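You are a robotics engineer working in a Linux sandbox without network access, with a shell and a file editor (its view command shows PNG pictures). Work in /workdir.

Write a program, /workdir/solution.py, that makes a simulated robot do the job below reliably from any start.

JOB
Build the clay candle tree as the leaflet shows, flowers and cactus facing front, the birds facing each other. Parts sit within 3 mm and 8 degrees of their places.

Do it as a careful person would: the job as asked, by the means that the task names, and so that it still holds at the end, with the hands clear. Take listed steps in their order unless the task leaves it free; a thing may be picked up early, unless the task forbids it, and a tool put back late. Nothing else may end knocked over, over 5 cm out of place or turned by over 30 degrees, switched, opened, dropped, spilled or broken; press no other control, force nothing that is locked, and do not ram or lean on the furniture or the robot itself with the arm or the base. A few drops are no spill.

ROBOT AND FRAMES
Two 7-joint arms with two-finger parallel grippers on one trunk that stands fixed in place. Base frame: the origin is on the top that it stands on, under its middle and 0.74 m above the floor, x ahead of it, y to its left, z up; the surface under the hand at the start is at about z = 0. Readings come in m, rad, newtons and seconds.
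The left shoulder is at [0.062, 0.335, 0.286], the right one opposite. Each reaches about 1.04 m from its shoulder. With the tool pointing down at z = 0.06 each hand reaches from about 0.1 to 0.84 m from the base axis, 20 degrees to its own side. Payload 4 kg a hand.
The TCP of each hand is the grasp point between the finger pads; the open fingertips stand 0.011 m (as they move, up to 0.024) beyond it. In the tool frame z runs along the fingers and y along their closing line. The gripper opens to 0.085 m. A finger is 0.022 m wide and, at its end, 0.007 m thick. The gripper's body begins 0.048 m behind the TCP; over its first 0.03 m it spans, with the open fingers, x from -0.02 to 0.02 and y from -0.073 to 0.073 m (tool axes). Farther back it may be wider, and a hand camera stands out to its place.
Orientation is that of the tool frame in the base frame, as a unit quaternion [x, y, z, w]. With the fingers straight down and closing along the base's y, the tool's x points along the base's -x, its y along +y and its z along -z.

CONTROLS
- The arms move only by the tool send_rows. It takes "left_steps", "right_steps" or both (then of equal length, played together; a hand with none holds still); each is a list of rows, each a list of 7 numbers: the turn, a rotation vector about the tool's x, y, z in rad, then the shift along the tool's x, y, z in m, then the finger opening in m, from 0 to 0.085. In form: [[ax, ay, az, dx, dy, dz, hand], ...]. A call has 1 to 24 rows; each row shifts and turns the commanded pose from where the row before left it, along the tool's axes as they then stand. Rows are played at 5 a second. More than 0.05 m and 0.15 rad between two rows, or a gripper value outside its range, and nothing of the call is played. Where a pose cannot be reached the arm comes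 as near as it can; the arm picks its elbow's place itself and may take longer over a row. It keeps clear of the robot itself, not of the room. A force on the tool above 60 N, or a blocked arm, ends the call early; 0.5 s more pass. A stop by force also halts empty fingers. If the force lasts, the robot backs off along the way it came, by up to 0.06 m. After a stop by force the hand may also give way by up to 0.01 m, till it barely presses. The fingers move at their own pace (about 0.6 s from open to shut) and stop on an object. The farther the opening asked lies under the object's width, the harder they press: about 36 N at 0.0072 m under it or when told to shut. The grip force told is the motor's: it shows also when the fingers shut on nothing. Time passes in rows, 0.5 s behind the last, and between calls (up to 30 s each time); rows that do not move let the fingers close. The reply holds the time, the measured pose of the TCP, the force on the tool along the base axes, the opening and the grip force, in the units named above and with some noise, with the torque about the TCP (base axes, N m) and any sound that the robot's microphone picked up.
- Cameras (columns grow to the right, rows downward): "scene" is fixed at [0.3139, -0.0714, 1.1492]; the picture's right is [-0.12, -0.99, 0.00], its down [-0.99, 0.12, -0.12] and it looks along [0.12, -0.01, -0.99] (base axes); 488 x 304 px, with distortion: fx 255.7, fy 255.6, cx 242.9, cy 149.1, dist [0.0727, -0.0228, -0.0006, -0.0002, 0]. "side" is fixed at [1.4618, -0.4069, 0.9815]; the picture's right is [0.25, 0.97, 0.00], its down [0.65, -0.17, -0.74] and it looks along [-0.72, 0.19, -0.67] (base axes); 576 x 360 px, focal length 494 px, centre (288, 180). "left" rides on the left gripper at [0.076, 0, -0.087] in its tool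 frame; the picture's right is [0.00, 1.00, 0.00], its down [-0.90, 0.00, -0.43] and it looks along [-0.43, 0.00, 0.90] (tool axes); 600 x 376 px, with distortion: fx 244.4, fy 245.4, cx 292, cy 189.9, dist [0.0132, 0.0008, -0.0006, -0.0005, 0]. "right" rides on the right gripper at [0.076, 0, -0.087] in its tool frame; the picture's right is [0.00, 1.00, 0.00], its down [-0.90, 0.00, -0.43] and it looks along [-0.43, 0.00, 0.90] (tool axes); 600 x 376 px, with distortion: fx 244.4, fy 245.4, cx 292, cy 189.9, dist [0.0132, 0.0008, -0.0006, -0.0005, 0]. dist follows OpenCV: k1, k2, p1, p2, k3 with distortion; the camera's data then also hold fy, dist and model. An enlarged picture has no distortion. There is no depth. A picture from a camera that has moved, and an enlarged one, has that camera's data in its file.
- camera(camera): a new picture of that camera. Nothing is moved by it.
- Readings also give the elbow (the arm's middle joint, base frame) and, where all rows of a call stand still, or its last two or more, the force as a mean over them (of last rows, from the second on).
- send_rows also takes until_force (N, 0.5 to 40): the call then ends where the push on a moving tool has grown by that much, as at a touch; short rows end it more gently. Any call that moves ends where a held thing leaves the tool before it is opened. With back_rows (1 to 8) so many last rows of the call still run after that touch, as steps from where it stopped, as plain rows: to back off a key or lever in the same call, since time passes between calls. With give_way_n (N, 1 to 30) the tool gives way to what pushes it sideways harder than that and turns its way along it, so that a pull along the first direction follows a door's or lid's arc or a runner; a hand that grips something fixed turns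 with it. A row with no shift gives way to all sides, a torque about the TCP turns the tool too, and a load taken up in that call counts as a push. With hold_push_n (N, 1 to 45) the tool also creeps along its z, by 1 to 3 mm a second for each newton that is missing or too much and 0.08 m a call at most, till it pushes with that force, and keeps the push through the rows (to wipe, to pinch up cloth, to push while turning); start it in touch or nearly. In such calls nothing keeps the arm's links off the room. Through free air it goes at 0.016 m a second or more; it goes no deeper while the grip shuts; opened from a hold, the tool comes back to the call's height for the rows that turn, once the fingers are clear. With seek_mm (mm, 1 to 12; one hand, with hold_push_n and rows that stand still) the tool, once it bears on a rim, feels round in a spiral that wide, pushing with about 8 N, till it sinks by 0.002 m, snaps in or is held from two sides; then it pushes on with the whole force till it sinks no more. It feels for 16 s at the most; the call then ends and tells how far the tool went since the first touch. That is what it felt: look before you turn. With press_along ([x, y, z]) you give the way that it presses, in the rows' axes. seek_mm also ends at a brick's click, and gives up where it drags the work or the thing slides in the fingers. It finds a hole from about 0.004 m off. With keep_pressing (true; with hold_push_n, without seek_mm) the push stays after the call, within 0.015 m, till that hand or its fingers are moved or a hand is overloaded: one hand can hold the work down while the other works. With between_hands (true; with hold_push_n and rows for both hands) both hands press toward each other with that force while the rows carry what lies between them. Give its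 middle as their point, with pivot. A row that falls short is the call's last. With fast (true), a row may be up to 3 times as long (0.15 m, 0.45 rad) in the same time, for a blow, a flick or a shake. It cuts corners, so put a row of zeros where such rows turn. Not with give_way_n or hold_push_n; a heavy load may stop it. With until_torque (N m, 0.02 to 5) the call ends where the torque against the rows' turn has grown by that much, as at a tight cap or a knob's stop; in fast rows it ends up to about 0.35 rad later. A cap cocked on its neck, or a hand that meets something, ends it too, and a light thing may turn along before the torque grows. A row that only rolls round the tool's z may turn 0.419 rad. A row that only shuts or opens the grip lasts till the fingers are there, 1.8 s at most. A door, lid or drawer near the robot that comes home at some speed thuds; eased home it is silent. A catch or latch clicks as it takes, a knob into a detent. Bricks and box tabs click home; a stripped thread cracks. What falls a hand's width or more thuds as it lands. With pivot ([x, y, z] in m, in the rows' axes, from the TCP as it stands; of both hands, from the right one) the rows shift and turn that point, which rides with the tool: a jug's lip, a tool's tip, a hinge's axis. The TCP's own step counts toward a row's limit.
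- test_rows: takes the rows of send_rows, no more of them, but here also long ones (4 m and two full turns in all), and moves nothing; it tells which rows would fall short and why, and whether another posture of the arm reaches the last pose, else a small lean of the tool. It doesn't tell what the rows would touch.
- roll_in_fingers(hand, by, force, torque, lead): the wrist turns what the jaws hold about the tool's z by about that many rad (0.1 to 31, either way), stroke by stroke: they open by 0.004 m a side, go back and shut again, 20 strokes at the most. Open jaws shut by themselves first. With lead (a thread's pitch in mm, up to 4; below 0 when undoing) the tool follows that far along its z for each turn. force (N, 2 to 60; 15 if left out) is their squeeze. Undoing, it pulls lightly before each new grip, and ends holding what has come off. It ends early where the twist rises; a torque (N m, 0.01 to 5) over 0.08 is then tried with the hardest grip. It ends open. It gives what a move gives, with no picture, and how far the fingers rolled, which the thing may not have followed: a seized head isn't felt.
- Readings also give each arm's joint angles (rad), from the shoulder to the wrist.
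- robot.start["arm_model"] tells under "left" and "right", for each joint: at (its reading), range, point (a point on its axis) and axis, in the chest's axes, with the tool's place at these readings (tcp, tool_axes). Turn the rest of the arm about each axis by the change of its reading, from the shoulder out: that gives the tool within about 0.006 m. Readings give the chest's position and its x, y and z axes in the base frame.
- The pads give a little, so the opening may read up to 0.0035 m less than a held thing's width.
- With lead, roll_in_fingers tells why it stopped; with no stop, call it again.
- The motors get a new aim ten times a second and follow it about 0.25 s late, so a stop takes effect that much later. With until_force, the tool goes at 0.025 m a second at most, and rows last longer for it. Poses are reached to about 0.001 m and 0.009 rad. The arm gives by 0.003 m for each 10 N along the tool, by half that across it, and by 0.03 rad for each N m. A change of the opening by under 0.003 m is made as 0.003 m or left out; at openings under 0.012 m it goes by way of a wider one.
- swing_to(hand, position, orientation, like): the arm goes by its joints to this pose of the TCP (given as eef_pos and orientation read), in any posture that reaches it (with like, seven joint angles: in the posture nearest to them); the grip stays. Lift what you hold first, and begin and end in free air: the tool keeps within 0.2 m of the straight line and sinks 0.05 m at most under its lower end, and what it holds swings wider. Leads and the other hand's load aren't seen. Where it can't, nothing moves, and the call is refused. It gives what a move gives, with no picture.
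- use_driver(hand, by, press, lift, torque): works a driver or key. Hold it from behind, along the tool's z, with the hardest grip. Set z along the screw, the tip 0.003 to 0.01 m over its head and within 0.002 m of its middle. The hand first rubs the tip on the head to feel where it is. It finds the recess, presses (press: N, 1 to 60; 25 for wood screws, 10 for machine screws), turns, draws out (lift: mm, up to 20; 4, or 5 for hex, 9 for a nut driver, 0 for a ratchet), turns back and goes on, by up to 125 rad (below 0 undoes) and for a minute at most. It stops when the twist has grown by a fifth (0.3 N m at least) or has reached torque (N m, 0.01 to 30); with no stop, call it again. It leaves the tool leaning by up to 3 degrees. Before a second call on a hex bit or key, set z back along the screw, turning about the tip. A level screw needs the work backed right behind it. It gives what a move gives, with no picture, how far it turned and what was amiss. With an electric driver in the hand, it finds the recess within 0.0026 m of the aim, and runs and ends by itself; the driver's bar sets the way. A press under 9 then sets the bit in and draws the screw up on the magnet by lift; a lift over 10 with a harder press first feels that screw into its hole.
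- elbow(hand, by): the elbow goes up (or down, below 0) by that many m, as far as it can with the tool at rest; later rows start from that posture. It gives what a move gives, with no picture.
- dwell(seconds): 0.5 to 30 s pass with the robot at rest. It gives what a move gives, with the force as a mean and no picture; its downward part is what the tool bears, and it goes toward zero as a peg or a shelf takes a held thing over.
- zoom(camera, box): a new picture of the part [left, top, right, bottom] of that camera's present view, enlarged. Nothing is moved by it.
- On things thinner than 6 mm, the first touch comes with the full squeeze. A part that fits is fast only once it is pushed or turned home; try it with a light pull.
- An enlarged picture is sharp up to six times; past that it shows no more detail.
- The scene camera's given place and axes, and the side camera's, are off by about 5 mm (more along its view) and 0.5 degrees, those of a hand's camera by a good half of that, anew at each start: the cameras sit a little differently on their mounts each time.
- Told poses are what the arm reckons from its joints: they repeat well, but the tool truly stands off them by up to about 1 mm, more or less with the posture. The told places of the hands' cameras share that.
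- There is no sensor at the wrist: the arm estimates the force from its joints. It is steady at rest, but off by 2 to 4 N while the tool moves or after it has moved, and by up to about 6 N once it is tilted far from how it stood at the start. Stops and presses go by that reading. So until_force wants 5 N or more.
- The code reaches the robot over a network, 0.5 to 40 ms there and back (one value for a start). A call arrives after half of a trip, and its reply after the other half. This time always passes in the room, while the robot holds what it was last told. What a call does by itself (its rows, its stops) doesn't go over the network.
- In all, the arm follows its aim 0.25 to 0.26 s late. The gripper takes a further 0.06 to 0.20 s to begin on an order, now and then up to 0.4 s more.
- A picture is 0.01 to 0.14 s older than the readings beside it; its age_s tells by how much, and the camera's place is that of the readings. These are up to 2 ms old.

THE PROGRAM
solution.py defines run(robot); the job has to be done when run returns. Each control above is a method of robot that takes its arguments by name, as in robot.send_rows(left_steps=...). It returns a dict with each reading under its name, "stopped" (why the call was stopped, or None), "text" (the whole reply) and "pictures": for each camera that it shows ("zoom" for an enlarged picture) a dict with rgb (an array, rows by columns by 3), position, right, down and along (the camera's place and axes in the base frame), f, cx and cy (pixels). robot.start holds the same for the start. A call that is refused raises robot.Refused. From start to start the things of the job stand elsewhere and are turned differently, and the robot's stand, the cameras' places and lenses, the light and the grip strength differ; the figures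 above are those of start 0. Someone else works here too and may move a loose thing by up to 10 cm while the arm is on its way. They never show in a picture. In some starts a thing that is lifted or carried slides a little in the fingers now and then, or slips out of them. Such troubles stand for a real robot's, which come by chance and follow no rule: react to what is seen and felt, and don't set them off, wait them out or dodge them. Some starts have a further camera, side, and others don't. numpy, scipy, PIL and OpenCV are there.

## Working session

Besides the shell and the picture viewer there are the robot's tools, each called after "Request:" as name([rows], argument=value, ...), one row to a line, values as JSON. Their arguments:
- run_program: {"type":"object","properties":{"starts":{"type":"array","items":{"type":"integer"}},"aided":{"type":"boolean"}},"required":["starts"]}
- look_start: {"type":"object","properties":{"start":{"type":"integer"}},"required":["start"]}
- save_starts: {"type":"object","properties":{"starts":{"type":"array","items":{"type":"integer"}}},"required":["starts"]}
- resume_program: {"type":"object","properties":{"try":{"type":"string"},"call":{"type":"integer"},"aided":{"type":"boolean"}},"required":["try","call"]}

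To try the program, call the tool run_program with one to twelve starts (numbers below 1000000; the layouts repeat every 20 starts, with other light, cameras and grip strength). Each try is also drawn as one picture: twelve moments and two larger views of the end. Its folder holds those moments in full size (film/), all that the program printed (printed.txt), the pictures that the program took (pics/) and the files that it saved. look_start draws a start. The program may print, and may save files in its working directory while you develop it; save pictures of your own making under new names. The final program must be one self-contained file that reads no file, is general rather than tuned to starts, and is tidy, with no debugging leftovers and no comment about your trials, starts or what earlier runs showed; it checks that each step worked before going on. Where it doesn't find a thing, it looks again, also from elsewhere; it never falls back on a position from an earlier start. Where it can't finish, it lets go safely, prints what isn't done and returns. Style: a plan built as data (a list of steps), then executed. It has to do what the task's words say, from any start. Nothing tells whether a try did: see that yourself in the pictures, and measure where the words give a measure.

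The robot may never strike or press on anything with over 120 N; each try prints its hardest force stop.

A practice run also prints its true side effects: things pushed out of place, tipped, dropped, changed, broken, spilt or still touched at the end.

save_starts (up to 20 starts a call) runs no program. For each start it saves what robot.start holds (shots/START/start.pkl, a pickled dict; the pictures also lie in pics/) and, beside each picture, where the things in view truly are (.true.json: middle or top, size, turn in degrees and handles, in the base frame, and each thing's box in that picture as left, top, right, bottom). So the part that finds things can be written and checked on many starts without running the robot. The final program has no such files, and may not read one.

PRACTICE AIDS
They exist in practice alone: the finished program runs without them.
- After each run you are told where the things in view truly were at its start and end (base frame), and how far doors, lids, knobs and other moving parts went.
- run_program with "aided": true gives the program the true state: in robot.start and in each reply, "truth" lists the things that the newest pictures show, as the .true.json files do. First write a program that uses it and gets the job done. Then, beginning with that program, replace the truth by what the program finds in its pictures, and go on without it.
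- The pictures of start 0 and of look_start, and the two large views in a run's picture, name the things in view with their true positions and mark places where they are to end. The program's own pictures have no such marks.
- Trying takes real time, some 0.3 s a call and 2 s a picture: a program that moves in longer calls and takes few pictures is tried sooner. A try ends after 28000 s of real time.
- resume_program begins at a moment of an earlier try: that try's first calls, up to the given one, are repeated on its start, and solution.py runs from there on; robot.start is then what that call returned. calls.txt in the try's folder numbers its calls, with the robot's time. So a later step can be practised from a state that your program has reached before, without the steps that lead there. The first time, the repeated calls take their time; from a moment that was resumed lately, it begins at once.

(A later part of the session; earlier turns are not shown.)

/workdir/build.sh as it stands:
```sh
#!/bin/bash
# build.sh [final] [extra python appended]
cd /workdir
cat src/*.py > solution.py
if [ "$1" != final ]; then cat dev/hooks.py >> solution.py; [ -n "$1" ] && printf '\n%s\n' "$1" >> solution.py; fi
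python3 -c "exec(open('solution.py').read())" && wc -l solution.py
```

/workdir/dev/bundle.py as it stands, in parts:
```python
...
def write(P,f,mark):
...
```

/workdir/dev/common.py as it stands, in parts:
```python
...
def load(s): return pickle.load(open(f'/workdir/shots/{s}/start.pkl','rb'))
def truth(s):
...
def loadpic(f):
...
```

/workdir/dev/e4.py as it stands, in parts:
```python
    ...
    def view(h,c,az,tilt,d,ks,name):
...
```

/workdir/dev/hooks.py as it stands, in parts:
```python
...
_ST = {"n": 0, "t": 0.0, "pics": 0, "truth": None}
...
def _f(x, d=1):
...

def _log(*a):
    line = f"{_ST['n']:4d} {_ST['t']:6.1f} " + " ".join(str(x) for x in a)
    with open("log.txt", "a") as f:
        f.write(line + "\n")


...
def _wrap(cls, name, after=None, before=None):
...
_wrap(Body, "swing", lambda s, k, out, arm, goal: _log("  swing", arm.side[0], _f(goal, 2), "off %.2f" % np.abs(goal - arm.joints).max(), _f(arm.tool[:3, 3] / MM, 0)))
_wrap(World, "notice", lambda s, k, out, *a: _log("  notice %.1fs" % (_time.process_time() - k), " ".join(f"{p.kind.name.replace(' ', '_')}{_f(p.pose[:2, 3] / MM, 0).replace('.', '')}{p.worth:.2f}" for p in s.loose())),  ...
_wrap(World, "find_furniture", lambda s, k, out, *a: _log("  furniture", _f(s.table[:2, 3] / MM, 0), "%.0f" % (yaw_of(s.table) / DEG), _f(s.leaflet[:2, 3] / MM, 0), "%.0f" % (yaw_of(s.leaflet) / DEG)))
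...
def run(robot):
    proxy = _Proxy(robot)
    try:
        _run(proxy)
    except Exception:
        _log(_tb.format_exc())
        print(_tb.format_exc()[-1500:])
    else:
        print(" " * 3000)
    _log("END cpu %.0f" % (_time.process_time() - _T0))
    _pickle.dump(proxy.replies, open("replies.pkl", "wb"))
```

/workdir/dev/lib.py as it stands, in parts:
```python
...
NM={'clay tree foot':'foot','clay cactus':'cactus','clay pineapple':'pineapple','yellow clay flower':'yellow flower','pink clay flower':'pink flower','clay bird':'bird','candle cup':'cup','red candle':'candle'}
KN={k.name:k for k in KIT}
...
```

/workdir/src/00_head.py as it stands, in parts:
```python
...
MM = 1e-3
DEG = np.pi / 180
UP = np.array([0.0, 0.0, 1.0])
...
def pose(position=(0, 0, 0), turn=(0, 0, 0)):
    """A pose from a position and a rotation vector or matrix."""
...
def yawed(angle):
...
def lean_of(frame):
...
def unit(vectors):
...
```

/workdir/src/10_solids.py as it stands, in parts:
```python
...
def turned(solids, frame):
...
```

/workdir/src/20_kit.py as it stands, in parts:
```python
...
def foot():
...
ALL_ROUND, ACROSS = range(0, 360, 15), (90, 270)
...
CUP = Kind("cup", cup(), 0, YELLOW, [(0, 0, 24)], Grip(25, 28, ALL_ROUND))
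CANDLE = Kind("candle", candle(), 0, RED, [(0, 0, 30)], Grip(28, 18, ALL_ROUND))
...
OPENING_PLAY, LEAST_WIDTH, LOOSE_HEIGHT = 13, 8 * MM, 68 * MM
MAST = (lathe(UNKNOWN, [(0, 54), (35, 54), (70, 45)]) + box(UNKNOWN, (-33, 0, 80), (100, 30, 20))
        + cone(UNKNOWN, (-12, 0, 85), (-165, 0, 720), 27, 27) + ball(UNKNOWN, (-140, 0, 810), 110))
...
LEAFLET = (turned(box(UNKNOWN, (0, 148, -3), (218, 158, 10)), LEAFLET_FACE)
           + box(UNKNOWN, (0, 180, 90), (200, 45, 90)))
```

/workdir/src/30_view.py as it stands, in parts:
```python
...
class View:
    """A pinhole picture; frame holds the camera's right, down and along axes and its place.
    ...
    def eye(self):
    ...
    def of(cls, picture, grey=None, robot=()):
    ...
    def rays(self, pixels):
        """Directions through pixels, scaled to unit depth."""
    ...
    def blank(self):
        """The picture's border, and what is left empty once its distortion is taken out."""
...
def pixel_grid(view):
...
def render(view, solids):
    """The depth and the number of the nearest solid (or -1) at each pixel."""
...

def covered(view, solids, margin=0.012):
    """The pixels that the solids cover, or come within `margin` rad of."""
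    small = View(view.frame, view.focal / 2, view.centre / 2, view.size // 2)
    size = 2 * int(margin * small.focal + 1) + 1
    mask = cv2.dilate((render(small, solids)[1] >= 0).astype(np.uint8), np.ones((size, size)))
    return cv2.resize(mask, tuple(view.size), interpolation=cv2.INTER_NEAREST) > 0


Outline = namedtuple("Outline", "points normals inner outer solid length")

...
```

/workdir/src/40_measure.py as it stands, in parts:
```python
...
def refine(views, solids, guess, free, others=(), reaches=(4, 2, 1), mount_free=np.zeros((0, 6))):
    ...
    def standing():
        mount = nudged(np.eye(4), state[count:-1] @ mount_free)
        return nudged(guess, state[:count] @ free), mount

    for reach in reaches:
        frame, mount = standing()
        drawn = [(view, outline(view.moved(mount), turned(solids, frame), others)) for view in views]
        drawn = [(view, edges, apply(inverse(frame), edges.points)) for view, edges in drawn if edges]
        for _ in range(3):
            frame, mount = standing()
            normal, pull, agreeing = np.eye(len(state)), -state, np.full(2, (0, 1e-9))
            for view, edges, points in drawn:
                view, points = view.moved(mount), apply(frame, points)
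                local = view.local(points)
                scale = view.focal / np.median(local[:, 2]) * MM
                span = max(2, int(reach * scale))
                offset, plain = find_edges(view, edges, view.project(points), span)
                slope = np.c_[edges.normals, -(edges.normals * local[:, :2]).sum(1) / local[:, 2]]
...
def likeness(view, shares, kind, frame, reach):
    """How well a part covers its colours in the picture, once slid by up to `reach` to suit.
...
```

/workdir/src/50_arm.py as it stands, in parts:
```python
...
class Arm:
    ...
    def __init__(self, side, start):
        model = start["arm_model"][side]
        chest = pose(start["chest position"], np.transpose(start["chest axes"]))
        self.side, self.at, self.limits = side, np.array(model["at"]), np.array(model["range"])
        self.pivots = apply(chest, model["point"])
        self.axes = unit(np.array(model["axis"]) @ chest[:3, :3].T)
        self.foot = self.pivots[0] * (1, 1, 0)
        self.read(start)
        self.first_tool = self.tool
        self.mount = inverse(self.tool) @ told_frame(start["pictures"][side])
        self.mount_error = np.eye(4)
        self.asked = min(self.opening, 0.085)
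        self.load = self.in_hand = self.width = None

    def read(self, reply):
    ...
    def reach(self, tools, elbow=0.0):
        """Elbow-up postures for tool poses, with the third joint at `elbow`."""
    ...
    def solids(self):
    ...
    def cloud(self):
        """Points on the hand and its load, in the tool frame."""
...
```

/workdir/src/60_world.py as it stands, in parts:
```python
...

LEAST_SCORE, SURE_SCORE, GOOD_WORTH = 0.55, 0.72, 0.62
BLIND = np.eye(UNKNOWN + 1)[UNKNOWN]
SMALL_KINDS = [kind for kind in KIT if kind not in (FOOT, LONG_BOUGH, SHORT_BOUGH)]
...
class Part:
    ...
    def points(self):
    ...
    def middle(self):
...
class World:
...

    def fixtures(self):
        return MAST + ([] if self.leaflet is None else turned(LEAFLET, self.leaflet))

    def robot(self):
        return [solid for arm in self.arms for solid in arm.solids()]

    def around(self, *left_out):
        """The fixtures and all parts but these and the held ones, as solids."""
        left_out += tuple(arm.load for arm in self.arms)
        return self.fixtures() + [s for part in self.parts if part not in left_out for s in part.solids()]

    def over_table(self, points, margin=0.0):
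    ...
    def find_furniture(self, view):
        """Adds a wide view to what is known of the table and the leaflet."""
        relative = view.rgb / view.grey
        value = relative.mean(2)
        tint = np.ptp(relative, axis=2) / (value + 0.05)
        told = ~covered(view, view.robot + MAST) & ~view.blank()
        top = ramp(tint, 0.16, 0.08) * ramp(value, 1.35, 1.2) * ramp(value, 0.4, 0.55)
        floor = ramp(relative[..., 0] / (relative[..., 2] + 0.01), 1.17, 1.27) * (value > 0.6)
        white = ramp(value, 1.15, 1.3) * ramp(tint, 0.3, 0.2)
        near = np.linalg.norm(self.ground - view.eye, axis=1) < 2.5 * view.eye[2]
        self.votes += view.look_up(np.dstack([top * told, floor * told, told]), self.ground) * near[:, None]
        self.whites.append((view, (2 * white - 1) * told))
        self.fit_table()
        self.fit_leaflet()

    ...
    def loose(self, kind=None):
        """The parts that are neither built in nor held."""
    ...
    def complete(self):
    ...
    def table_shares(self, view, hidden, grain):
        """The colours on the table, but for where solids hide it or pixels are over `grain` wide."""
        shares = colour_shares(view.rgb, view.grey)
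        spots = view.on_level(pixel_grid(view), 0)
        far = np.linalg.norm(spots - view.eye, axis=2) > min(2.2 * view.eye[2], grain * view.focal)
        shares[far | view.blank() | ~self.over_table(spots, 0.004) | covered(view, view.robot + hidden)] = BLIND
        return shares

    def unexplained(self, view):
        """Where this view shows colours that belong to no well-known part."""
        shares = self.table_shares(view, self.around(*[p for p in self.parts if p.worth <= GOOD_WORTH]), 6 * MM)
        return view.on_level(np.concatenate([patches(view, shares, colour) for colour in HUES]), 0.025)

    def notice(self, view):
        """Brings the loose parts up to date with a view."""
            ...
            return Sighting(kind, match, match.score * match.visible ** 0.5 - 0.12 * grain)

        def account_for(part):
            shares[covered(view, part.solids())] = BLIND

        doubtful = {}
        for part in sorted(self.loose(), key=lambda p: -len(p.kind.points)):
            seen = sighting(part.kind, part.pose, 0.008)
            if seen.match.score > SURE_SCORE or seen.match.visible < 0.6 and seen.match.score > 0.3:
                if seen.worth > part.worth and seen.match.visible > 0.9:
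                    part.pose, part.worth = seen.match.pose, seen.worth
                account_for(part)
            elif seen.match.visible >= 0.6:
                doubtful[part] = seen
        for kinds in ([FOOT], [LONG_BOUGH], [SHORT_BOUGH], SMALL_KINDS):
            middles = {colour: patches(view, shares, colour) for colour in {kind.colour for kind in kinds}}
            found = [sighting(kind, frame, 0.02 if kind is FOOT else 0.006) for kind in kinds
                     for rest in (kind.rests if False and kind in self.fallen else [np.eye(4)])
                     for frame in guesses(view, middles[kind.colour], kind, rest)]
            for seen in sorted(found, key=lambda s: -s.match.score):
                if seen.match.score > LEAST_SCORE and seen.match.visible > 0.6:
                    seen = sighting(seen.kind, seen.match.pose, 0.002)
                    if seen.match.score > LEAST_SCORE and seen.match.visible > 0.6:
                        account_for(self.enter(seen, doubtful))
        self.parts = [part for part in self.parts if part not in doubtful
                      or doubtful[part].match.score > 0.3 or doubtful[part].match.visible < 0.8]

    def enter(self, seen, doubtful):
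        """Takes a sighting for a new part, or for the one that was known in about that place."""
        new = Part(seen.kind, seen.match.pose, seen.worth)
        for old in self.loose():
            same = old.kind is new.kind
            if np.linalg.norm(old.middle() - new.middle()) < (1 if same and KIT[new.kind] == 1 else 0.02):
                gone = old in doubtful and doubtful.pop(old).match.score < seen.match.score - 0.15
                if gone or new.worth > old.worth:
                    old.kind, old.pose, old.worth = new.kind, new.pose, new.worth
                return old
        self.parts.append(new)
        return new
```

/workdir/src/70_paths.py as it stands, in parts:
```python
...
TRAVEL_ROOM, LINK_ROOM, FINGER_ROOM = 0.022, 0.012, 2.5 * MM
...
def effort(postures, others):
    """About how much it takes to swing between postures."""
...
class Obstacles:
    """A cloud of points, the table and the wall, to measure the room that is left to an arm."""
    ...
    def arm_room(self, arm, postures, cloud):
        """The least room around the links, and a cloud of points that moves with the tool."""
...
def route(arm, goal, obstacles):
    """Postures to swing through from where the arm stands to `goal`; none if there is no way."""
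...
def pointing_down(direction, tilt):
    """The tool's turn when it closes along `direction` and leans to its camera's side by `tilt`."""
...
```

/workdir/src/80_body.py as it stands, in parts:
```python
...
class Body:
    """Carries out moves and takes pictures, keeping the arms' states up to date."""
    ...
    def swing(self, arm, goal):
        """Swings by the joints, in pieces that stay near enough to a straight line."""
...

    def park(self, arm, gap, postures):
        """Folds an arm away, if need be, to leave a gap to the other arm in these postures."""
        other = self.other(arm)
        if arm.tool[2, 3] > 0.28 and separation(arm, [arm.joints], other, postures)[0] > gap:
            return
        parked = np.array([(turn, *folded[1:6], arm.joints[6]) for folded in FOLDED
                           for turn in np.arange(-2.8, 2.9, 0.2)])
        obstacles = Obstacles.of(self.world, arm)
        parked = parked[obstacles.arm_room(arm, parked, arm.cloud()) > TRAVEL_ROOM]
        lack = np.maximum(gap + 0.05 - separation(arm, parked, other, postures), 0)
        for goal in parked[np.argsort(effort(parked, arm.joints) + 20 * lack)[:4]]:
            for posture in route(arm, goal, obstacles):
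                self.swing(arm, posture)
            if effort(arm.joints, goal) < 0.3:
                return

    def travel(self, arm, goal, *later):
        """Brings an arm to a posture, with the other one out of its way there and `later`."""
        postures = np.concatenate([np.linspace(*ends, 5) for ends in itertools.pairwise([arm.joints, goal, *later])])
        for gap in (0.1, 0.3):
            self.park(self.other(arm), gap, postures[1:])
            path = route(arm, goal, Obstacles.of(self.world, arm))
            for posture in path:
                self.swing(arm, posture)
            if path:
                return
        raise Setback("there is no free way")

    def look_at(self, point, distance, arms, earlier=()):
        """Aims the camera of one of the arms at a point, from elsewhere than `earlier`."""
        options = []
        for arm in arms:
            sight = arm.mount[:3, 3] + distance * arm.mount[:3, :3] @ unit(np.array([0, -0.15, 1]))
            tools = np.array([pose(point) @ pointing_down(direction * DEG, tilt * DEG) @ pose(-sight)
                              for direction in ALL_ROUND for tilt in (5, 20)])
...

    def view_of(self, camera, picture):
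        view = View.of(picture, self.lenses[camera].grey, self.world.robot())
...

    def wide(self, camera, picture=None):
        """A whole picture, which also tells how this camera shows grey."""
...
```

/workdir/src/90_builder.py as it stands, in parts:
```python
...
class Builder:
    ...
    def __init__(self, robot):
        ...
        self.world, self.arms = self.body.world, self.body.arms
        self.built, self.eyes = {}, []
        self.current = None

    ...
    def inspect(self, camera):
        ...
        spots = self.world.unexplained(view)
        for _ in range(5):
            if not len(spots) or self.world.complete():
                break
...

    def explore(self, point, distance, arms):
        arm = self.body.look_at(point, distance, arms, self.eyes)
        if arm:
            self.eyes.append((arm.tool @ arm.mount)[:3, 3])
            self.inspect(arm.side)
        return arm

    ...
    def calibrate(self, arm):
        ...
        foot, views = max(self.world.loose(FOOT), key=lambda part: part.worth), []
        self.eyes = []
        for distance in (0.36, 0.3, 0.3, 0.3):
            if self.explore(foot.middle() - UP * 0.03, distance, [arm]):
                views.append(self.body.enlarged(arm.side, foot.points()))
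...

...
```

View /workdir/dev/m1.png

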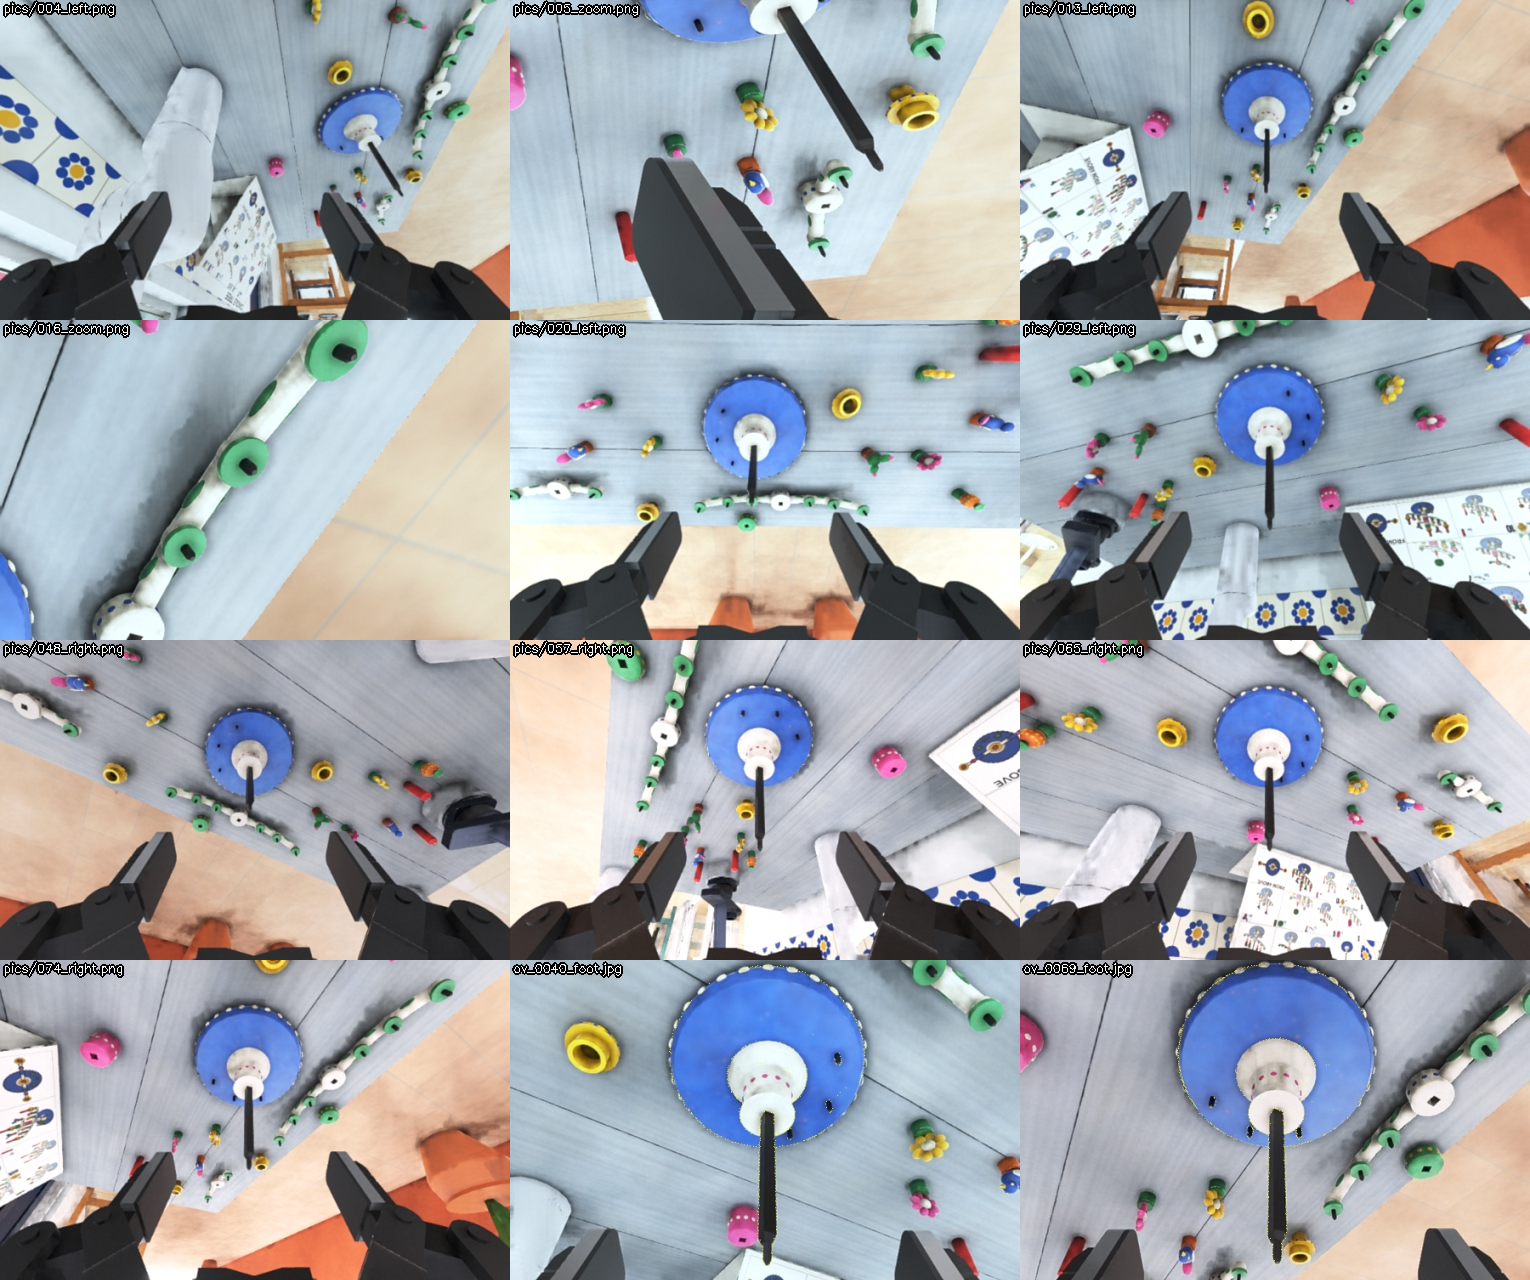

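```bash
cd /workdir/dev && export OMP_NUM_THREADS=1 OPENBLAS_NUM_THREADS=1 && python3 - <<'E'
def sub(f,a,b,n=1):
    s=open(f).read();assert a in s,(f,a);open(f,'w').write(s.replace(a,b,n))
sub('hooks.py','''_wrap(World, "notice", lambda s, k, out, *a: _log("  notice %.1fs" % (_time.process_time() - k), " ".join(f"{p.kind.name.replace(' ', '_')}{_f(p.pose[:2, 3] / MM, 0).replace('.', '')}{p.worth:.2f}" for p in s.loose())), lambda *a: _time.process_time())''',
'''def _desc(p):
    return f"{p.kind.name.replace(' ', '_')}{_f(p.pose[:2, 3] / MM, 0).replace('.', '')}{p.worth:.2f}" + ("L" if lean_of(p.pose) > 0.3 else "")


def _noticed(s, k, out, *a, **kw):
    old = {p: (kind, at, d) for p, kind, at, d in k}
    news = ["-" + d for p, (_, _, d) in old.items() if p not in s.parts]
    news += [("~" if p in old else "+") + _desc(p) for p in s.parts if p not in old or old[p][0] is not p.kind or np.linalg.norm(old[p][1] - p.pose[:3, 3]) > 0.012]
    if news:
        _log("  notice", *news)


_wrap(World, "notice", _noticed, lambda s, *a, **kw: [(p, p.kind, p.pose[:3, 3].copy(), _desc(p)) for p in s.parts])
_wrap(Builder, "get_ready", lambda s, k, out: _log("READY", len(s.world.parts), *sorted(map(_desc, s.world.parts))))''')
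sub('hooks.py','''    _pickle.dump(proxy.replies, open("replies.pkl", "wb"))''','''    _pickle.dump(proxy.replies, open("replies.pkl", "wb"))
    _pickle.dump({k: v for k, v in robot.start.items() if k != "pictures"}, open("start.pkl", "wb"))''')
E
cat >> lib.py <<'E'

import pickle,os,re,time
def rundir(n): return glob.glob(f'/workdir/runs/{int(n):03d}_*')[0]
def start_of(n):
    r=rundir(n)
    st=pickle.load(open(r+'/start.pkl','rb')) if os.path.exists(r+'/start.pkl') else dict(load(int(r.split('start')[-1])))
    st['pictures']={os.path.basename(f)[4:-4]:loadpic(f) for f in glob.glob(r+'/pics/000_*.png')}
    return st
def calls_of(n):
    """yields (call number, name, kw, reply with pictures)"""
    r=rundir(n);files=[f for f in sorted(glob.glob(r+'/pics/*.png'),key=lambda f:int(os.path.basename(f).split('_')[0])) if not os.path.basename(f).startswith('000_')];i=0;c=0
    for name,kw,rep in pickle.load(open(r+'/replies.pkl','rb')):
        if isinstance(rep,str): yield c,name,kw,rep;continue
        c+=1
        if name in('camera','zoom'):
            f=files[i];i+=1;rep['file']=f
        yield c,name,kw,rep
class Fake:
    class Refused(Exception): pass
    def __init__(s,n): s.start=start_of(n)
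def replay(n,upto=10**9):
    """yields (call, body, camera, is_zoom, picture loader)"""
    b=Body(Fake(n))
    for cam in('scene','left','right'): b.world.find_furniture(b.wide(cam,b.robot.start['pictures'][cam]))
    for c,name,kw,rep in calls_of(n):
        if c>upto: break
        if isinstance(rep,str): continue
        if 'left_eef_pos' in rep:
            for a in b.arms: a.read(rep)
        if 'file' in rep: yield c,b,kw['camera'],name=='zoom',(lambda f=rep['file']:loadpic(f))
E
cat > t6.py <<'E'
from lib import *
n=int(sys.argv[1]);s=int(rundir(n).split('start')[-1])%20
T=[(KN[NM.get(t['name'],t['name'])],pose([*t['centre'][:2],0])@yawed(t['yaw']*DEG)) for t in truth(s)]
if s==9: T+=[(CANDLE,pose(p+[0])) for p in([.585,-.547],[.087,-.071],[.056,.049])]+[(CUP,pose([.726,-.523,0]))]
sc={}
for c,b,cam,z,pic in replay(n):
    v=b.view_of(cam,pic()) if z else b.wide(cam,pic())
    if cam=='scene': continue
    sh=b.world.table_shares(v,b.world.fixtures(),2.6*MM)
    for k,f in T:
        m=likeness(v,sh,k,f,0.008);m=likeness(v,sh,k,m.pose,0.002)
        if m.visible>0.9: sc.setdefault((k.name,z,cam),[]).append(m.score)
for k in sorted(sc): print(k,np.sort(np.round(sc[k],2)))
E
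python3 t6.py 8
```

```text
('bird', False, 'left') [0.7  0.74 0.76 0.79]
('bird', False, 'right') [0.6  0.77 0.79]
('bird', True, 'left') [0.82 0.82 0.84 0.87 0.87 0.9 ]
('bird', True, 'right') [0.78 0.84 0.85 0.85 0.89 0.91 0.91]
('cactus', False, 'left') [0.61 0.72 0.75]
('cactus', False, 'right') [0.66 0.72]
('cactus', True, 'left') [0.83 0.85 0.9 ]
('cactus', True, 'right') [0.83 0.86 0.91]
('cup', False, 'left') [0.88 0.89 0.9  0.9  0.9  0.92 0.92 0.93]
('cup', False, 'right') [0.88 0.88 0.89 0.89 0.9  0.93]
('cup', True, 'left') [0.93 0.93 0.93 0.94 0.94 0.94 0.94 0.94 0.95 0.96 0.96]
('cup', True, 'right') [0.9  0.92 0.92 0.93 0.94 0.94]
('foot', False, 'left') [0.86 0.94 0.96 0.96 0.96]
('foot', False, 'right') [0.94 0.95 0.95 0.96]
('foot', True, 'left') [0.88 0.94 0.97 0.97 0.97]
('foot', True, 'right') [0.94 0.96 0.96 0.97]
('long bough', False, 'left') [0.53 0.75]
('long bough', False, 'right') [0.65 0.69]
('long bough', True, 'left') [0.71]
('long bough', True, 'right') [0.73]
('pineapple', False, 'left') [0.75]
('pineapple', False, 'right') [0.72 0.73]
('pineapple', True, 'left') [0.68 0.75 0.76 0.76]
('pineapple', True, 'right') [0.72 0.75 0.75]
('pink flower', False, 'left') [0.54 0.63 0.67 0.67 0.67 0.75]
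('pink flower', False, 'right') [0.41 0.53 0.7 ]
('pink flower', True, 'left') [0.71 0.77 0.78 0.8  0.82 0.88 0.88]
('pink flower', True, 'right') [0.52 0.53 0.53 0.71 0.74 0.77 0.81 0.86]
('short bough', True, 'left') [0.95]
('short bough', True, 'right') [0.93]
('tall bead', False, 'left') [0.85 0.85 0.87]
('tall bead', False, 'right') [0.88 0.9 ]
('tall bead', True, 'left') [0.9 0.9]
('tall bead', True, 'right') [0.92 0.93]
('yellow flower', False, 'left') [0.71 0.72 0.73 0.74 0.82 0.82 0.83]
('yellow flower', False, 'right') [0.6  0.65 0.7  0.74 0.81 0.83]
('yellow flower', True, 'left') [0.8  0.84 0.85 0.85 0.86 0.86 0.88 0.88 0.88 0.89 0.9  0.9  0.92 0.92]
('yellow flower', True, 'right') [0.75 0.77 0.8  0.85 0.86 0.86 0.88 0.9  0.91 0.91]
```

```bash
cd /workdir && export OMP_NUM_THREADS=1 OPENBLAS_NUM_THREADS=1 && cat > dev/ed.py <<'E'
def sub(f,a,b,n=1):
    import glob
    if not f.endswith('.py'): f=glob.glob(f'/workdir/src/{f}*.py')[0]
    s=open(f).read();assert a in s,(f,a);open(f,'w').write(s.replace(a,b,n))
def between(f,a,b,new):
    import glob
    if not f.endswith('.py'): f=glob.glob(f'/workdir/src/{f}*.py')[0]
    s=open(f).read();i=s.index(a);j=s.index(b,i+1) if b else len(s);open(f,'w').write(s[:i]+new+s[j:])
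E
cd dev && python3 - <<'E'
from ed import *
between('30','def covered','Outline =','''def covered(view, solids, above=-np.inf):
    """The pixels that the solids cover or nearly cover, where they are higher than `above`."""
    small = View(view.frame, view.focal / 2, view.centre / 2, view.size // 2)
    depth, which = render(small, solids)
    heights = small.eye[2] + small.rays(pixel_grid(small))[..., 2] * np.minimum(depth, 9)
    size = 2 * int(0.012 * small.focal + 1) + 1
    mask = cv2.dilate(((which >= 0) & (heights > above)).astype(np.uint8), np.ones((size, size)))
    return cv2.resize(mask, tuple(view.size), interpolation=cv2.INTER_NEAREST) > 0


''')
sub('60','GOOD_WORTH = 0.55, 0.72, 0.62','GOOD_WORTH = 0.55, 0.72, 0.5')
sub('60','''    def fixtures(self):
        return MAST + ([] if self.leaflet is None else turned(LEAFLET, self.leaflet))

    def robot(self):
        return [solid for arm in self.arms for solid in arm.solids()]
''','''    def robot(self):
        return MAST + [solid for arm in self.arms for solid in arm.solids()]
''')
sub('60','''        """The fixtures and all parts but these and the held ones, as solids."""
        left_out += tuple(arm.load for arm in self.arms)
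        return self.fixtures() + [s''','''        """The leaflet and all parts but these and the held ones, as solids."""
        left_out += tuple(arm.load for arm in self.arms)
        leaflet = [] if self.leaflet is None else turned(LEAFLET, self.leaflet)
        return leaflet + [s''')
sub('60','view.robot + MAST)','view.robot)')
sub('60','''        shares[far | view.blank() | ~self.over_table(spots, 0.004) | covered(view, view.robot + hidden)] = BLIND
''','''        shares[far | view.blank() | ~self.over_table(spots, 0.004)] = BLIND
        shares[covered(view, view.robot, LOOSE_HEIGHT) | covered(view, hidden)] = BLIND
''')
sub('60','''            if seen.match.score > SURE_SCORE or seen.match.visible < 0.6 and seen.match.score > 0.3:
                if seen.worth > part.worth and seen.match.visible > 0.9:
                    part.pose, part.worth = seen.match.pose, seen.worth
                account_for(part)
            elif seen.match.visible >= 0.6:
                doubtful[part] = seen''','''            if seen.match.score < SURE_SCORE and seen.match.visible > 0.6:
                doubtful[part] = seen
                continue
            if seen.worth > part.worth and seen.match.visible > 0.6:
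                part.pose, part.worth = seen.match.pose, seen.worth
            account_for(part)''')
sub('60','''                    if seen.match.score > LEAST_SCORE and seen.match.visible > 0.6:
                        account_for''','''                    if seen.match.score > LEAST_SCORE and seen.match.visible > 0.6 and self.admits(seen):
                        account_for''')
sub('60','''    def enter(self''','''    def admits(self, seen):
        """Whether the place of a sighting is not taken by a larger part that is well known."""
        larger = [part.points() for part in self.parts
                  if part.worth > GOOD_WORTH and len(part.kind.points) > 1.6 * len(seen.kind.points)
                  and part.kind not in SMALL_KINDS]
        return all(np.linalg.norm(points - seen.match.pose[:3, 3], axis=1).min() > 0.007 for points in larger)

    def enter(self''')
between('80','    def look_at','    def view_of','''    def look_at(self, point, distance, arms, tilt=15, aside=0.0):
        """Brings a point into the picture of one of the arms, from a side it has not yet seen."""
        options = []
        for arm in arms:
            sight = arm.mount[:3, 3] + distance * arm.mount[:3, :3] @ unit(np.array([aside, -0.15, 1]))
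            tools = np.array([pose(point) @ pointing_down(direction * DEG, tilt * DEG) @ pose(-sight)
                              for direction in ALL_ROUND])
            postures = arm.reach(tools)
            tools, postures = tools[np.isfinite(postures[:, 0])], postures[np.isfinite(postures[:, 0])]
            if len(postures):
                rooms = Obstacles.of(self.world, arm, other=False).arm_room(arm, postures, arm.cloud())
                earlier = [side for spot, side in arm.looks if np.linalg.norm(spot - point) < 0.1]
                for tool, posture in zip(tools[rooms > TRAVEL_ROOM], postures[rooms > TRAVEL_ROOM]):
                    sameness = sum(max(tool[:3, 1] @ side, 0) ** 2 for side in earlier)
                    options.append((effort(arm.joints, posture) + 8 * sameness, arm, posture))
        if not options:
            return None
        _, arm, posture = min(options, key=lambda option: option[0])
        self.travel(arm, posture)
        arm.looks.append((point, arm.tool[:3, 1]))
        return arm

''')
sub('80','''            for posture in route(arm, goal, obstacles):
                self.swing(arm, posture)
            if effort(arm.joints, goal) < 0.3:
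                return
''','''            if effort(arm.joints, goal) < 0.3 or self.go(arm, goal, obstacles):
                return
''')
sub('80','''            path = route(arm, goal, Obstacles.of(self.world, arm))
            for posture in path:
                self.swing(arm, posture)
            if path:
                return
''','''            if self.go(arm, goal, Obstacles.of(self.world, arm)):
                return
''')
sub('80','''    def park(''','''    def go(self, arm, goal, obstacles):
        path = route(arm, goal, obstacles)
        for posture in path:
            self.swing(arm, posture)
        return bool(path)

    def park(''')
sub('50','        self.load = self','        self.looks = []\n        self.load = self')
sub('90','''    def explore(self, point, distance, arms):
        arm = self.body.look_at(point, distance, arms, self.eyes)
        if arm:
            self.eyes.append((arm.tool @ arm.mount)[:3, 3])
''','''    def explore(self, point, distance, arms, *aim):
        arm = self.body.look_at(point, distance, arms, *aim)
        if arm:
''')
sub('90','''        self.eyes = []
        for distance in (0.36, 0.3, 0.3, 0.3):
            if self.explore(foot.middle() - UP * 0.03, distance, [arm]):''','''        for distance, tilt, aside in ((0.36, 10, -0.55), (0.36, 10, 0.55), (0.3, 35, 0)):
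            if self.explore(foot.middle() - UP * 0.03, distance, [arm], tilt, aside):''')
sub('90','self.built, self.eyes = {}, []','self.built = {}')
sub('90','for _ in range(5):\n            if not len(spots)','for _ in range(3):\n            if not len(spots)')
sub('t6.py','b.world.fixtures()','b.world.around()')
E
python3 t6.py 8 | grep candle; cat > t7.py <<'E'
from lib import *
exec(open('hooks.py').read().replace('with open("log.txt", "a") as f:\n        f.write(line + "\\n")','print(line)'))
for c,b,cam,z,pic in replay(sys.argv[1]):
    _ST['n']=c
    v=b.view_of(cam,pic()) if z else b.wide(cam,pic())
    if cam!='scene': b.world.notice(v)
    if not z: print(c,'unexplained',len(b.world.unexplained(v)),b.world.complete())
print(sorted(map(_desc,b.world.parts)))
E
python3 t7.py 8; cd ..; ./build.sh "del PLAN[4:]"
```

```text
('candle', False, 'right') [0.9]
('candle', True, 'left') [0.93 0.95]
('candle', True, 'right') [0.94 0.95]
   0    0.0   furniture [260.,-283.] 135 [433.,-631.] 135
   0    0.0   furniture [260.,-283.] 135 [433.,-625.] 134
   0    0.0   furniture [263.,-291.] 134 [438.,-640.] 136
   3    0.0   notice +foot[394,-218]0.59 +cup[263,-154]0.67 +tall_bead[308,-416]0.57 +yellow_flower[157,-105]0.40
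3 unexplained 23 False
   4    0.0   notice +cup[658,-256]0.80 +yellow_flower[528,-326]0.70 +bird[624,-405]0.68 +candle[568,-540]0.43
   5    0.0   notice +cactus[279,-50]0.61
   6    0.0   notice +short_bead[547,-90]0.48
9 unexplained 23 False
  12    0.0   notice +long_bough[452,-90]0.56
12 unexplained 6 False
  14    0.0   notice +pink_flower[523,-417]0.61 +cup[709,-518]0.55
  18    0.0   notice +candle[85,-71]0.54 +pineapple[196,146]0.41 +bird[123,18]0.48 +pink_flower[218,11]0.45
18 unexplained 15 False
  26    0.0   notice +pineapple[79,-107]0.42
26 unexplained 8 False
  28    0.0   notice ~bird[135,20]0.72
34 unexplained 9 False
  36    0.0   notice ~cup[722,-518]0.61 +short_bough[734,-399]0.83
  43    0.0   notice ~candle[82,-72]0.63 ~bird[119,16]0.29
43 unexplained 9 False
  44    0.0   notice +candle[53,51]0.68
51 unexplained 1 True
58 unexplained 7 True
66 unexplained 1 True
['bird[119,16]0.67', 'bird[630,-405]0.76', 'cactus[279,-56]0.74', 'candle[53,51]0.68', 'candle[580,-552]0.73', 'candle[82,-72]0.83', 'cup[265,-154]0.87', 'cup[660,-256]0.84', 'cup[730,-526]0.81', 'foot[392,-224]0.89', 'long_bough[450,-88]0.70', 'pineapple[196,148]0.63', 'pineapple[75,-105]0.68', 'pink_flower[218,11]0.72', 'pink_flower[532,-417]0.78', 'short_bead[549,-96]0.61', 'short_bough[734,-399]0.83', 'tall_bead[308,-420]0.83', 'yellow_flower[162,-103]0.79', 'yellow_flower[532,-326]0.76']
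1768 solution.py
```

Request:
run_program(starts=[9], aided=true)

```text
start 9: the program ran to its end; ended at 82 s after 69 calls; force stops 0; side effects: tree cactus is still touched; picture: runs/009_start9/film.png
truly, at the start (base frame, m): clay tree foot middle [0.396, -0.221, 0.103], turned 51.0 degrees; long bough middle [0.455, -0.091, 0.028], turned 134.0 degrees; tall bead middle [0.312, -0.421, 0.021], turned -28.0 degrees; short bough middle [0.731, -0.4, 0.025], turned 137.0 degrees; short bead middle [0.546, -0.095, 0.011], turned -18.0 degrees; clay cactus middle [0.281, -0.054, 0.029], turned 14.0 degrees; clay pineapple middle [0.199, 0.147, 0.027], turned -5.0 degrees; clay pineapple middle [0.071, -0.111, 0.027], turned 135.0 degrees; yellow clay flower middle [0.53, -0.329, 0.025], turned -167.0 degrees; yellow clay flower middle [0.159, -0.109, 0.025], turned 130.0 degrees; pink clay flower middle [0.529, -0.42, 0.025], turned 149.0 degrees; pink clay flower middle [0.22, 0.013, 0.025], turned -176.0 degrees; clay bird middle [0.627, -0.408, 0.023], turned 161.0 degrees; clay bird middle [0.126, 0.018, 0.023], turned 120.0 degrees; candle cup middle [0.659, -0.259, 0.018], turned 177.0 degrees; candle cup middle [0.265, -0.158, 0.018], turned 22.0 degrees
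truly, at the end (base frame, m): clay tree foot middle [0.397, -0.223, 0.103], turned 51.0 degrees; long bough middle [0.455, -0.091, 0.028], turned 134.0 degrees; tall bead middle [0.312, -0.421, 0.021], turned -28.0 degrees; short bough middle [0.731, -0.4, 0.025], turned 137.0 degrees; short bead middle [0.546, -0.095, 0.011], turned -18.0 degrees; clay cactus middle [0.442, -0.259, 0.134], turned 54.0 degrees; clay pineapple middle [0.199, 0.147, 0.027], turned -5.0 degrees; clay pineapple middle [0.071, -0.111, 0.027], turned 135.0 degrees; yellow clay flower middle [0.53, -0.329, 0.025], turned -167.0 degrees; yellow clay flower middle [0.159, -0.109, 0.025], turned 130.0 degrees; pink clay flower middle [0.529, -0.42, 0.025], turned 149.0 degrees; pink clay flower middle [0.22, 0.013, 0.025], turned -176.0 degrees; clay bird middle [0.627, -0.408, 0.023], turned 161.0 degrees; clay bird middle [0.126, 0.018, 0.023], turned 120.0 degrees; candle cup middle [0.659, -0.259, 0.018], turned 177.0 degrees; candle cup middle [0.265, -0.158, 0.018], turned 22.0 degrees
```

```bash
cd /workdir/runs/009_start9 && grep -v -e notice -e furniture log.txt | cut -c1-260 | head -75; ls ov*
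```

```text
   1    3.0   swing r [-0.6,0.05,0.,1.4,0.,1.7,-2.39] off 0.05 [333.,-515.,434.]
   2    5.8   swing l [1.55,0.39,0.,1.22,0.13,1.3,2.62] off 0.06 [108.,-215.,361.]
   8   10.9   swing l [1.02,0.34,0.,1.54,0.16,1.18,2.07] off 0.01 [344.,-45.,282.]
  14   14.0   swing r [-0.6,-0.3,0.,1.55,0.,1.85,-2.39] off 0.01 [214.,-434.,478.]
  15   17.2   swing l [1.34,0.63,0.,1.06,0.05,1.28,2.84] off 0.06 [214.,-262.,283.]
  21   23.1   swing l [1.12,0.69,-0.04,0.9,-0.08,1.46,1.78] off 0.01 [282.,-237.,297.]
  22   32.6   swing l [0.56,0.91,0.,0.86,-0.59,1.54,-1.27] off 0.01 [477.,-134.,231.]
  27   32.6   fit foot 3 agree 0.68 moved [-1.4,-5.1,-0.6][-0.,-0.1,6.2] sd [0.22,0.15,0.62] at [396.2,-220.7,-0.6] yaw 6.2 lean 0.1 mount [1.8,1.3,3.7][-0.3,-0.1,-0.3]
  27   32.6   fit foot 3 agree 0.89 moved [0.1,0.1,-0.4][-0.1,-0.1,0.7] sd [0.22,0.15,0.62] at [396.2,-220.6,-1.] yaw 50.9 lean 0.1 mount [-0.5,-0.5,0.][-0.1,0.1,-0.]
  27   32.6 CALIBRATED left [1.3,0.8,3.7][-0.3,-0.,-0.3]
  28   37.7   swing l [0.6,0.05,0.,1.4,0.,1.7,-1.27] off 0.01 [332.,143.,434.]
  29   42.5   swing r [-0.2,-0.23,0.,2.16,-0.16,1.29,-1.06] off 0.01 [243.,-316.,280.]
  35   46.3   swing l [0.6,-0.3,0.,1.55,0.,1.85,-1.26] off 0.01 [213.,224.,477.]
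  36   49.6   swing r [0.65,0.47,0.,1.34,-0.07,1.49,-0.38] off 0.02 [402.,-41.,281.]
  42   54.0   swing l [0.,-0.3,0.,1.55,0.,1.85,-1.26] off 0.02 [247.,330.,477.]
  43   57.9   swing r [0.99,0.52,0.,1.61,0.44,1.46,0.69] off 0.02 [364.,-102.,229.]
  46   57.9   fit foot 3 agree 0.85 moved [-0.7,0.1,0.][0.1,-0.,-0.1] sd [0.11,0.14,0.56] at [395.7,-221.,-0.9] yaw 50.8 lean 0.1 mount [-1.1,1.8,5.5][0.1,-0.1,0.3]
  46   57.9   fit foot 3 agree 0.87 moved [0.,0.2,0.3][-0.,-0.,0.1] sd [0.12,0.15,0.58] at [395.6,-220.9,-0.6] yaw 50.9 lean 0.1 mount [-0.3,0.4,0.][0.,0.,-0.]
  46   57.9 CALIBRATED right [-1.4,2.2,5.5][0.1,-0.1,0.3]
  46   57.9 READY 18 bird[122,17]0.69 bird[630,-405]0.60 cactus[280,-54]0.75 candle[575,-549]0.70 candle[59,43]0.56 candle[86,-72]0.85 cup[263,-154]0.84 cup[658,-253]0.77 foot[396,-221]inf pineapple[195,148]0.63 pineapple[69,-114]0.65 pink_flower[228,16]0.74 p
  46   57.9 STEP cactus cpu 17
  47   63.4   swing r [0.66,0.69,0.,1.7,-0.27,1.22,-0.37] off 0.01 [287.,-54.,110.]
  48   64.6   grip r 0.033 -> 0.0329 drift [-0.1,-0.,-0.1][0.,0.,0.]
  50   64.6   fit cactus 1 agree 1.00 moved [1.1,0.2,-0.6][-0.1,0.,-8.3] sd [0.28,0.07,0.3] at [281.,-53.9,-0.6] yaw 14.2 lean 0.1
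  51   66.3   straight r 1.2 err [0.2,-0.5,0.] [-0.1,-0.1,-0.1] F [0.4,-0.2,-0.7] 
  52   70.1   straight r 81.5 err [-0.2,-0.1,-0.1] [-0.,-0.1,-0.] F [1.5,-2.,0.9] {'until_force': 8}
  53   70.8   straight r 0.3 err [-0.1,0.6,0.2] [-0.,-0.1,-0.] F [1.3,-2.4,0.2] 
  54   71.9   grip r 0 -> 0.0192 drift [0.1,-0.,-0.2][0.,0.,0.]
  55   71.9   fit cactus 1 agree 0.54 moved [0.4,-0.4,-0.][0.,0.,-2.1] sd [0.23,0.05,0.] at [281.5,-54.2,-0.6] yaw 12.1 lean 0.1
  55   71.9 SETBACK the part does not sit in the fingers as it should
  55   71.9 STEP cactus cpu 18
  56   75.2   swing r [0.31,0.76,0.,1.46,0.16,1.42,0.25] off 0.00 [449.,-255.,134.]
  57   75.2   fit cactus 1 agree 0.33 moved [-1.2,1.5,-1.][1.4,1.2,1.8] sd [0.95,0.75,0.4] at [441.3,-259.5,103.2] yaw 52.7 lean 1.8
  57   75.2 SETBACK the part does not sit in the fingers as it should
  57   75.2 STEP cactus cpu 19
  58   76.3   swing r [0.31,0.76,0.,1.46,0.16,1.42,0.25] off 0.00 [449.,-254.,133.]
  59   76.3   fit cactus 1 agree 0.33 moved [-1.6,1.5,-1.1][1.3,1.5,1.5] sd [0.92,0.72,0.38] at [441.,-259.3,102.9] yaw 52.4 lean 1.9
  59   76.3 SETBACK the part does not sit in the fingers as it should
  59   76.3 STEP cactus cpu 19
  60   77.5   swing r [0.31,0.76,0.,1.46,0.16,1.42,0.25] off 0.00 [448.,-254.,133.]
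  61   77.5   fit cactus 1 agree 0.34 moved [-1.6,1.4,-1.1][1.5,1.7,1.6] sd [0.89,0.7,0.37] at [440.9,-259.4,102.8] yaw 52.5 lean 2.1
  61   77.5 SETBACK the part does not sit in the fingers as it should
  61   77.5 STEP cactus cpu 19
  62   78.7   swing r [0.31,0.76,0.,1.46,0.16,1.42,0.25] off 0.00 [448.,-254.,133.]
  63   78.7   fit cactus 1 agree 0.37 moved [-1.3,1.4,-1.][1.5,1.3,2.] sd [0.9,0.7,0.37] at [441.1,-259.1,103.] yaw 52.9 lean 1.9
  63   78.7 SETBACK the part does not sit in the fingers as it should
  63   78.7 STEP cactus cpu 20
  64   79.9   swing r [0.31,0.76,0.,1.46,0.16,1.42,0.25] off 0.00 [448.,-254.,133.]
  65   79.9   fit cactus 1 agree 0.38 moved [-1.,1.4,-0.9][1.4,0.8,2.] sd [0.95,0.74,0.4] at [441.3,-258.9,103.1] yaw 52.9 lean 1.6
  65   79.9 SETBACK the part does not sit in the fingers as it should
  65   79.9 STEP cactus cpu 20
  66   81.1   swing r [0.31,0.76,0.,1.46,0.16,1.42,0.25] off 0.00 [449.,-254.,133.]
  67   81.1   fit cactus 1 agree 0.34 moved [-1.6,1.6,-1.1][1.6,1.8,1.8] sd [0.89,0.7,0.37] at [440.8,-259.3,102.8] yaw 52.7 lean 2.3
  67   81.1 SETBACK the part does not sit in the fingers as it should
  67   81.1 STEP cactus cpu 21
  68   82.3   swing r [0.31,0.76,0.,1.46,0.16,1.42,0.25] off 0.00 [449.,-254.,133.]
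  69   82.3   fit cactus 1 agree 0.36 moved [-1.6,1.6,-1.1][1.6,1.8,1.9] sd [0.88,0.69,0.37] at [440.8,-259.3,102.9] yaw 52.8 lean 2.3
  69   82.3 SETBACK the part does not sit in the fingers as it should
  69   82.3 END cpu 21
ov_0027_foot.jpg
ov_0046_foot.jpg
ov_0050_cactus.jpg
ov_0055_cactus.jpg
ov_0057_cactus.jpg
ov_0059_cactus.jpg
ov_0061_cactus.jpg
ov_0063_cactus.jpg
ov_0065_cactus.jpg
ov_0067_cactus.jpg
ov_0069_cactus.jpg
```

```bash
cd /workdir/runs/009_start9 && python3 ../../dev/montage.py ../../dev/m1.png 2 1.3 ov_0050_cactus.jpg ov_0055_cactus.jpg ov_0057_cactus.jpg $(ls pics/*_right.png | tail -1)
```

```text
(no output)
```

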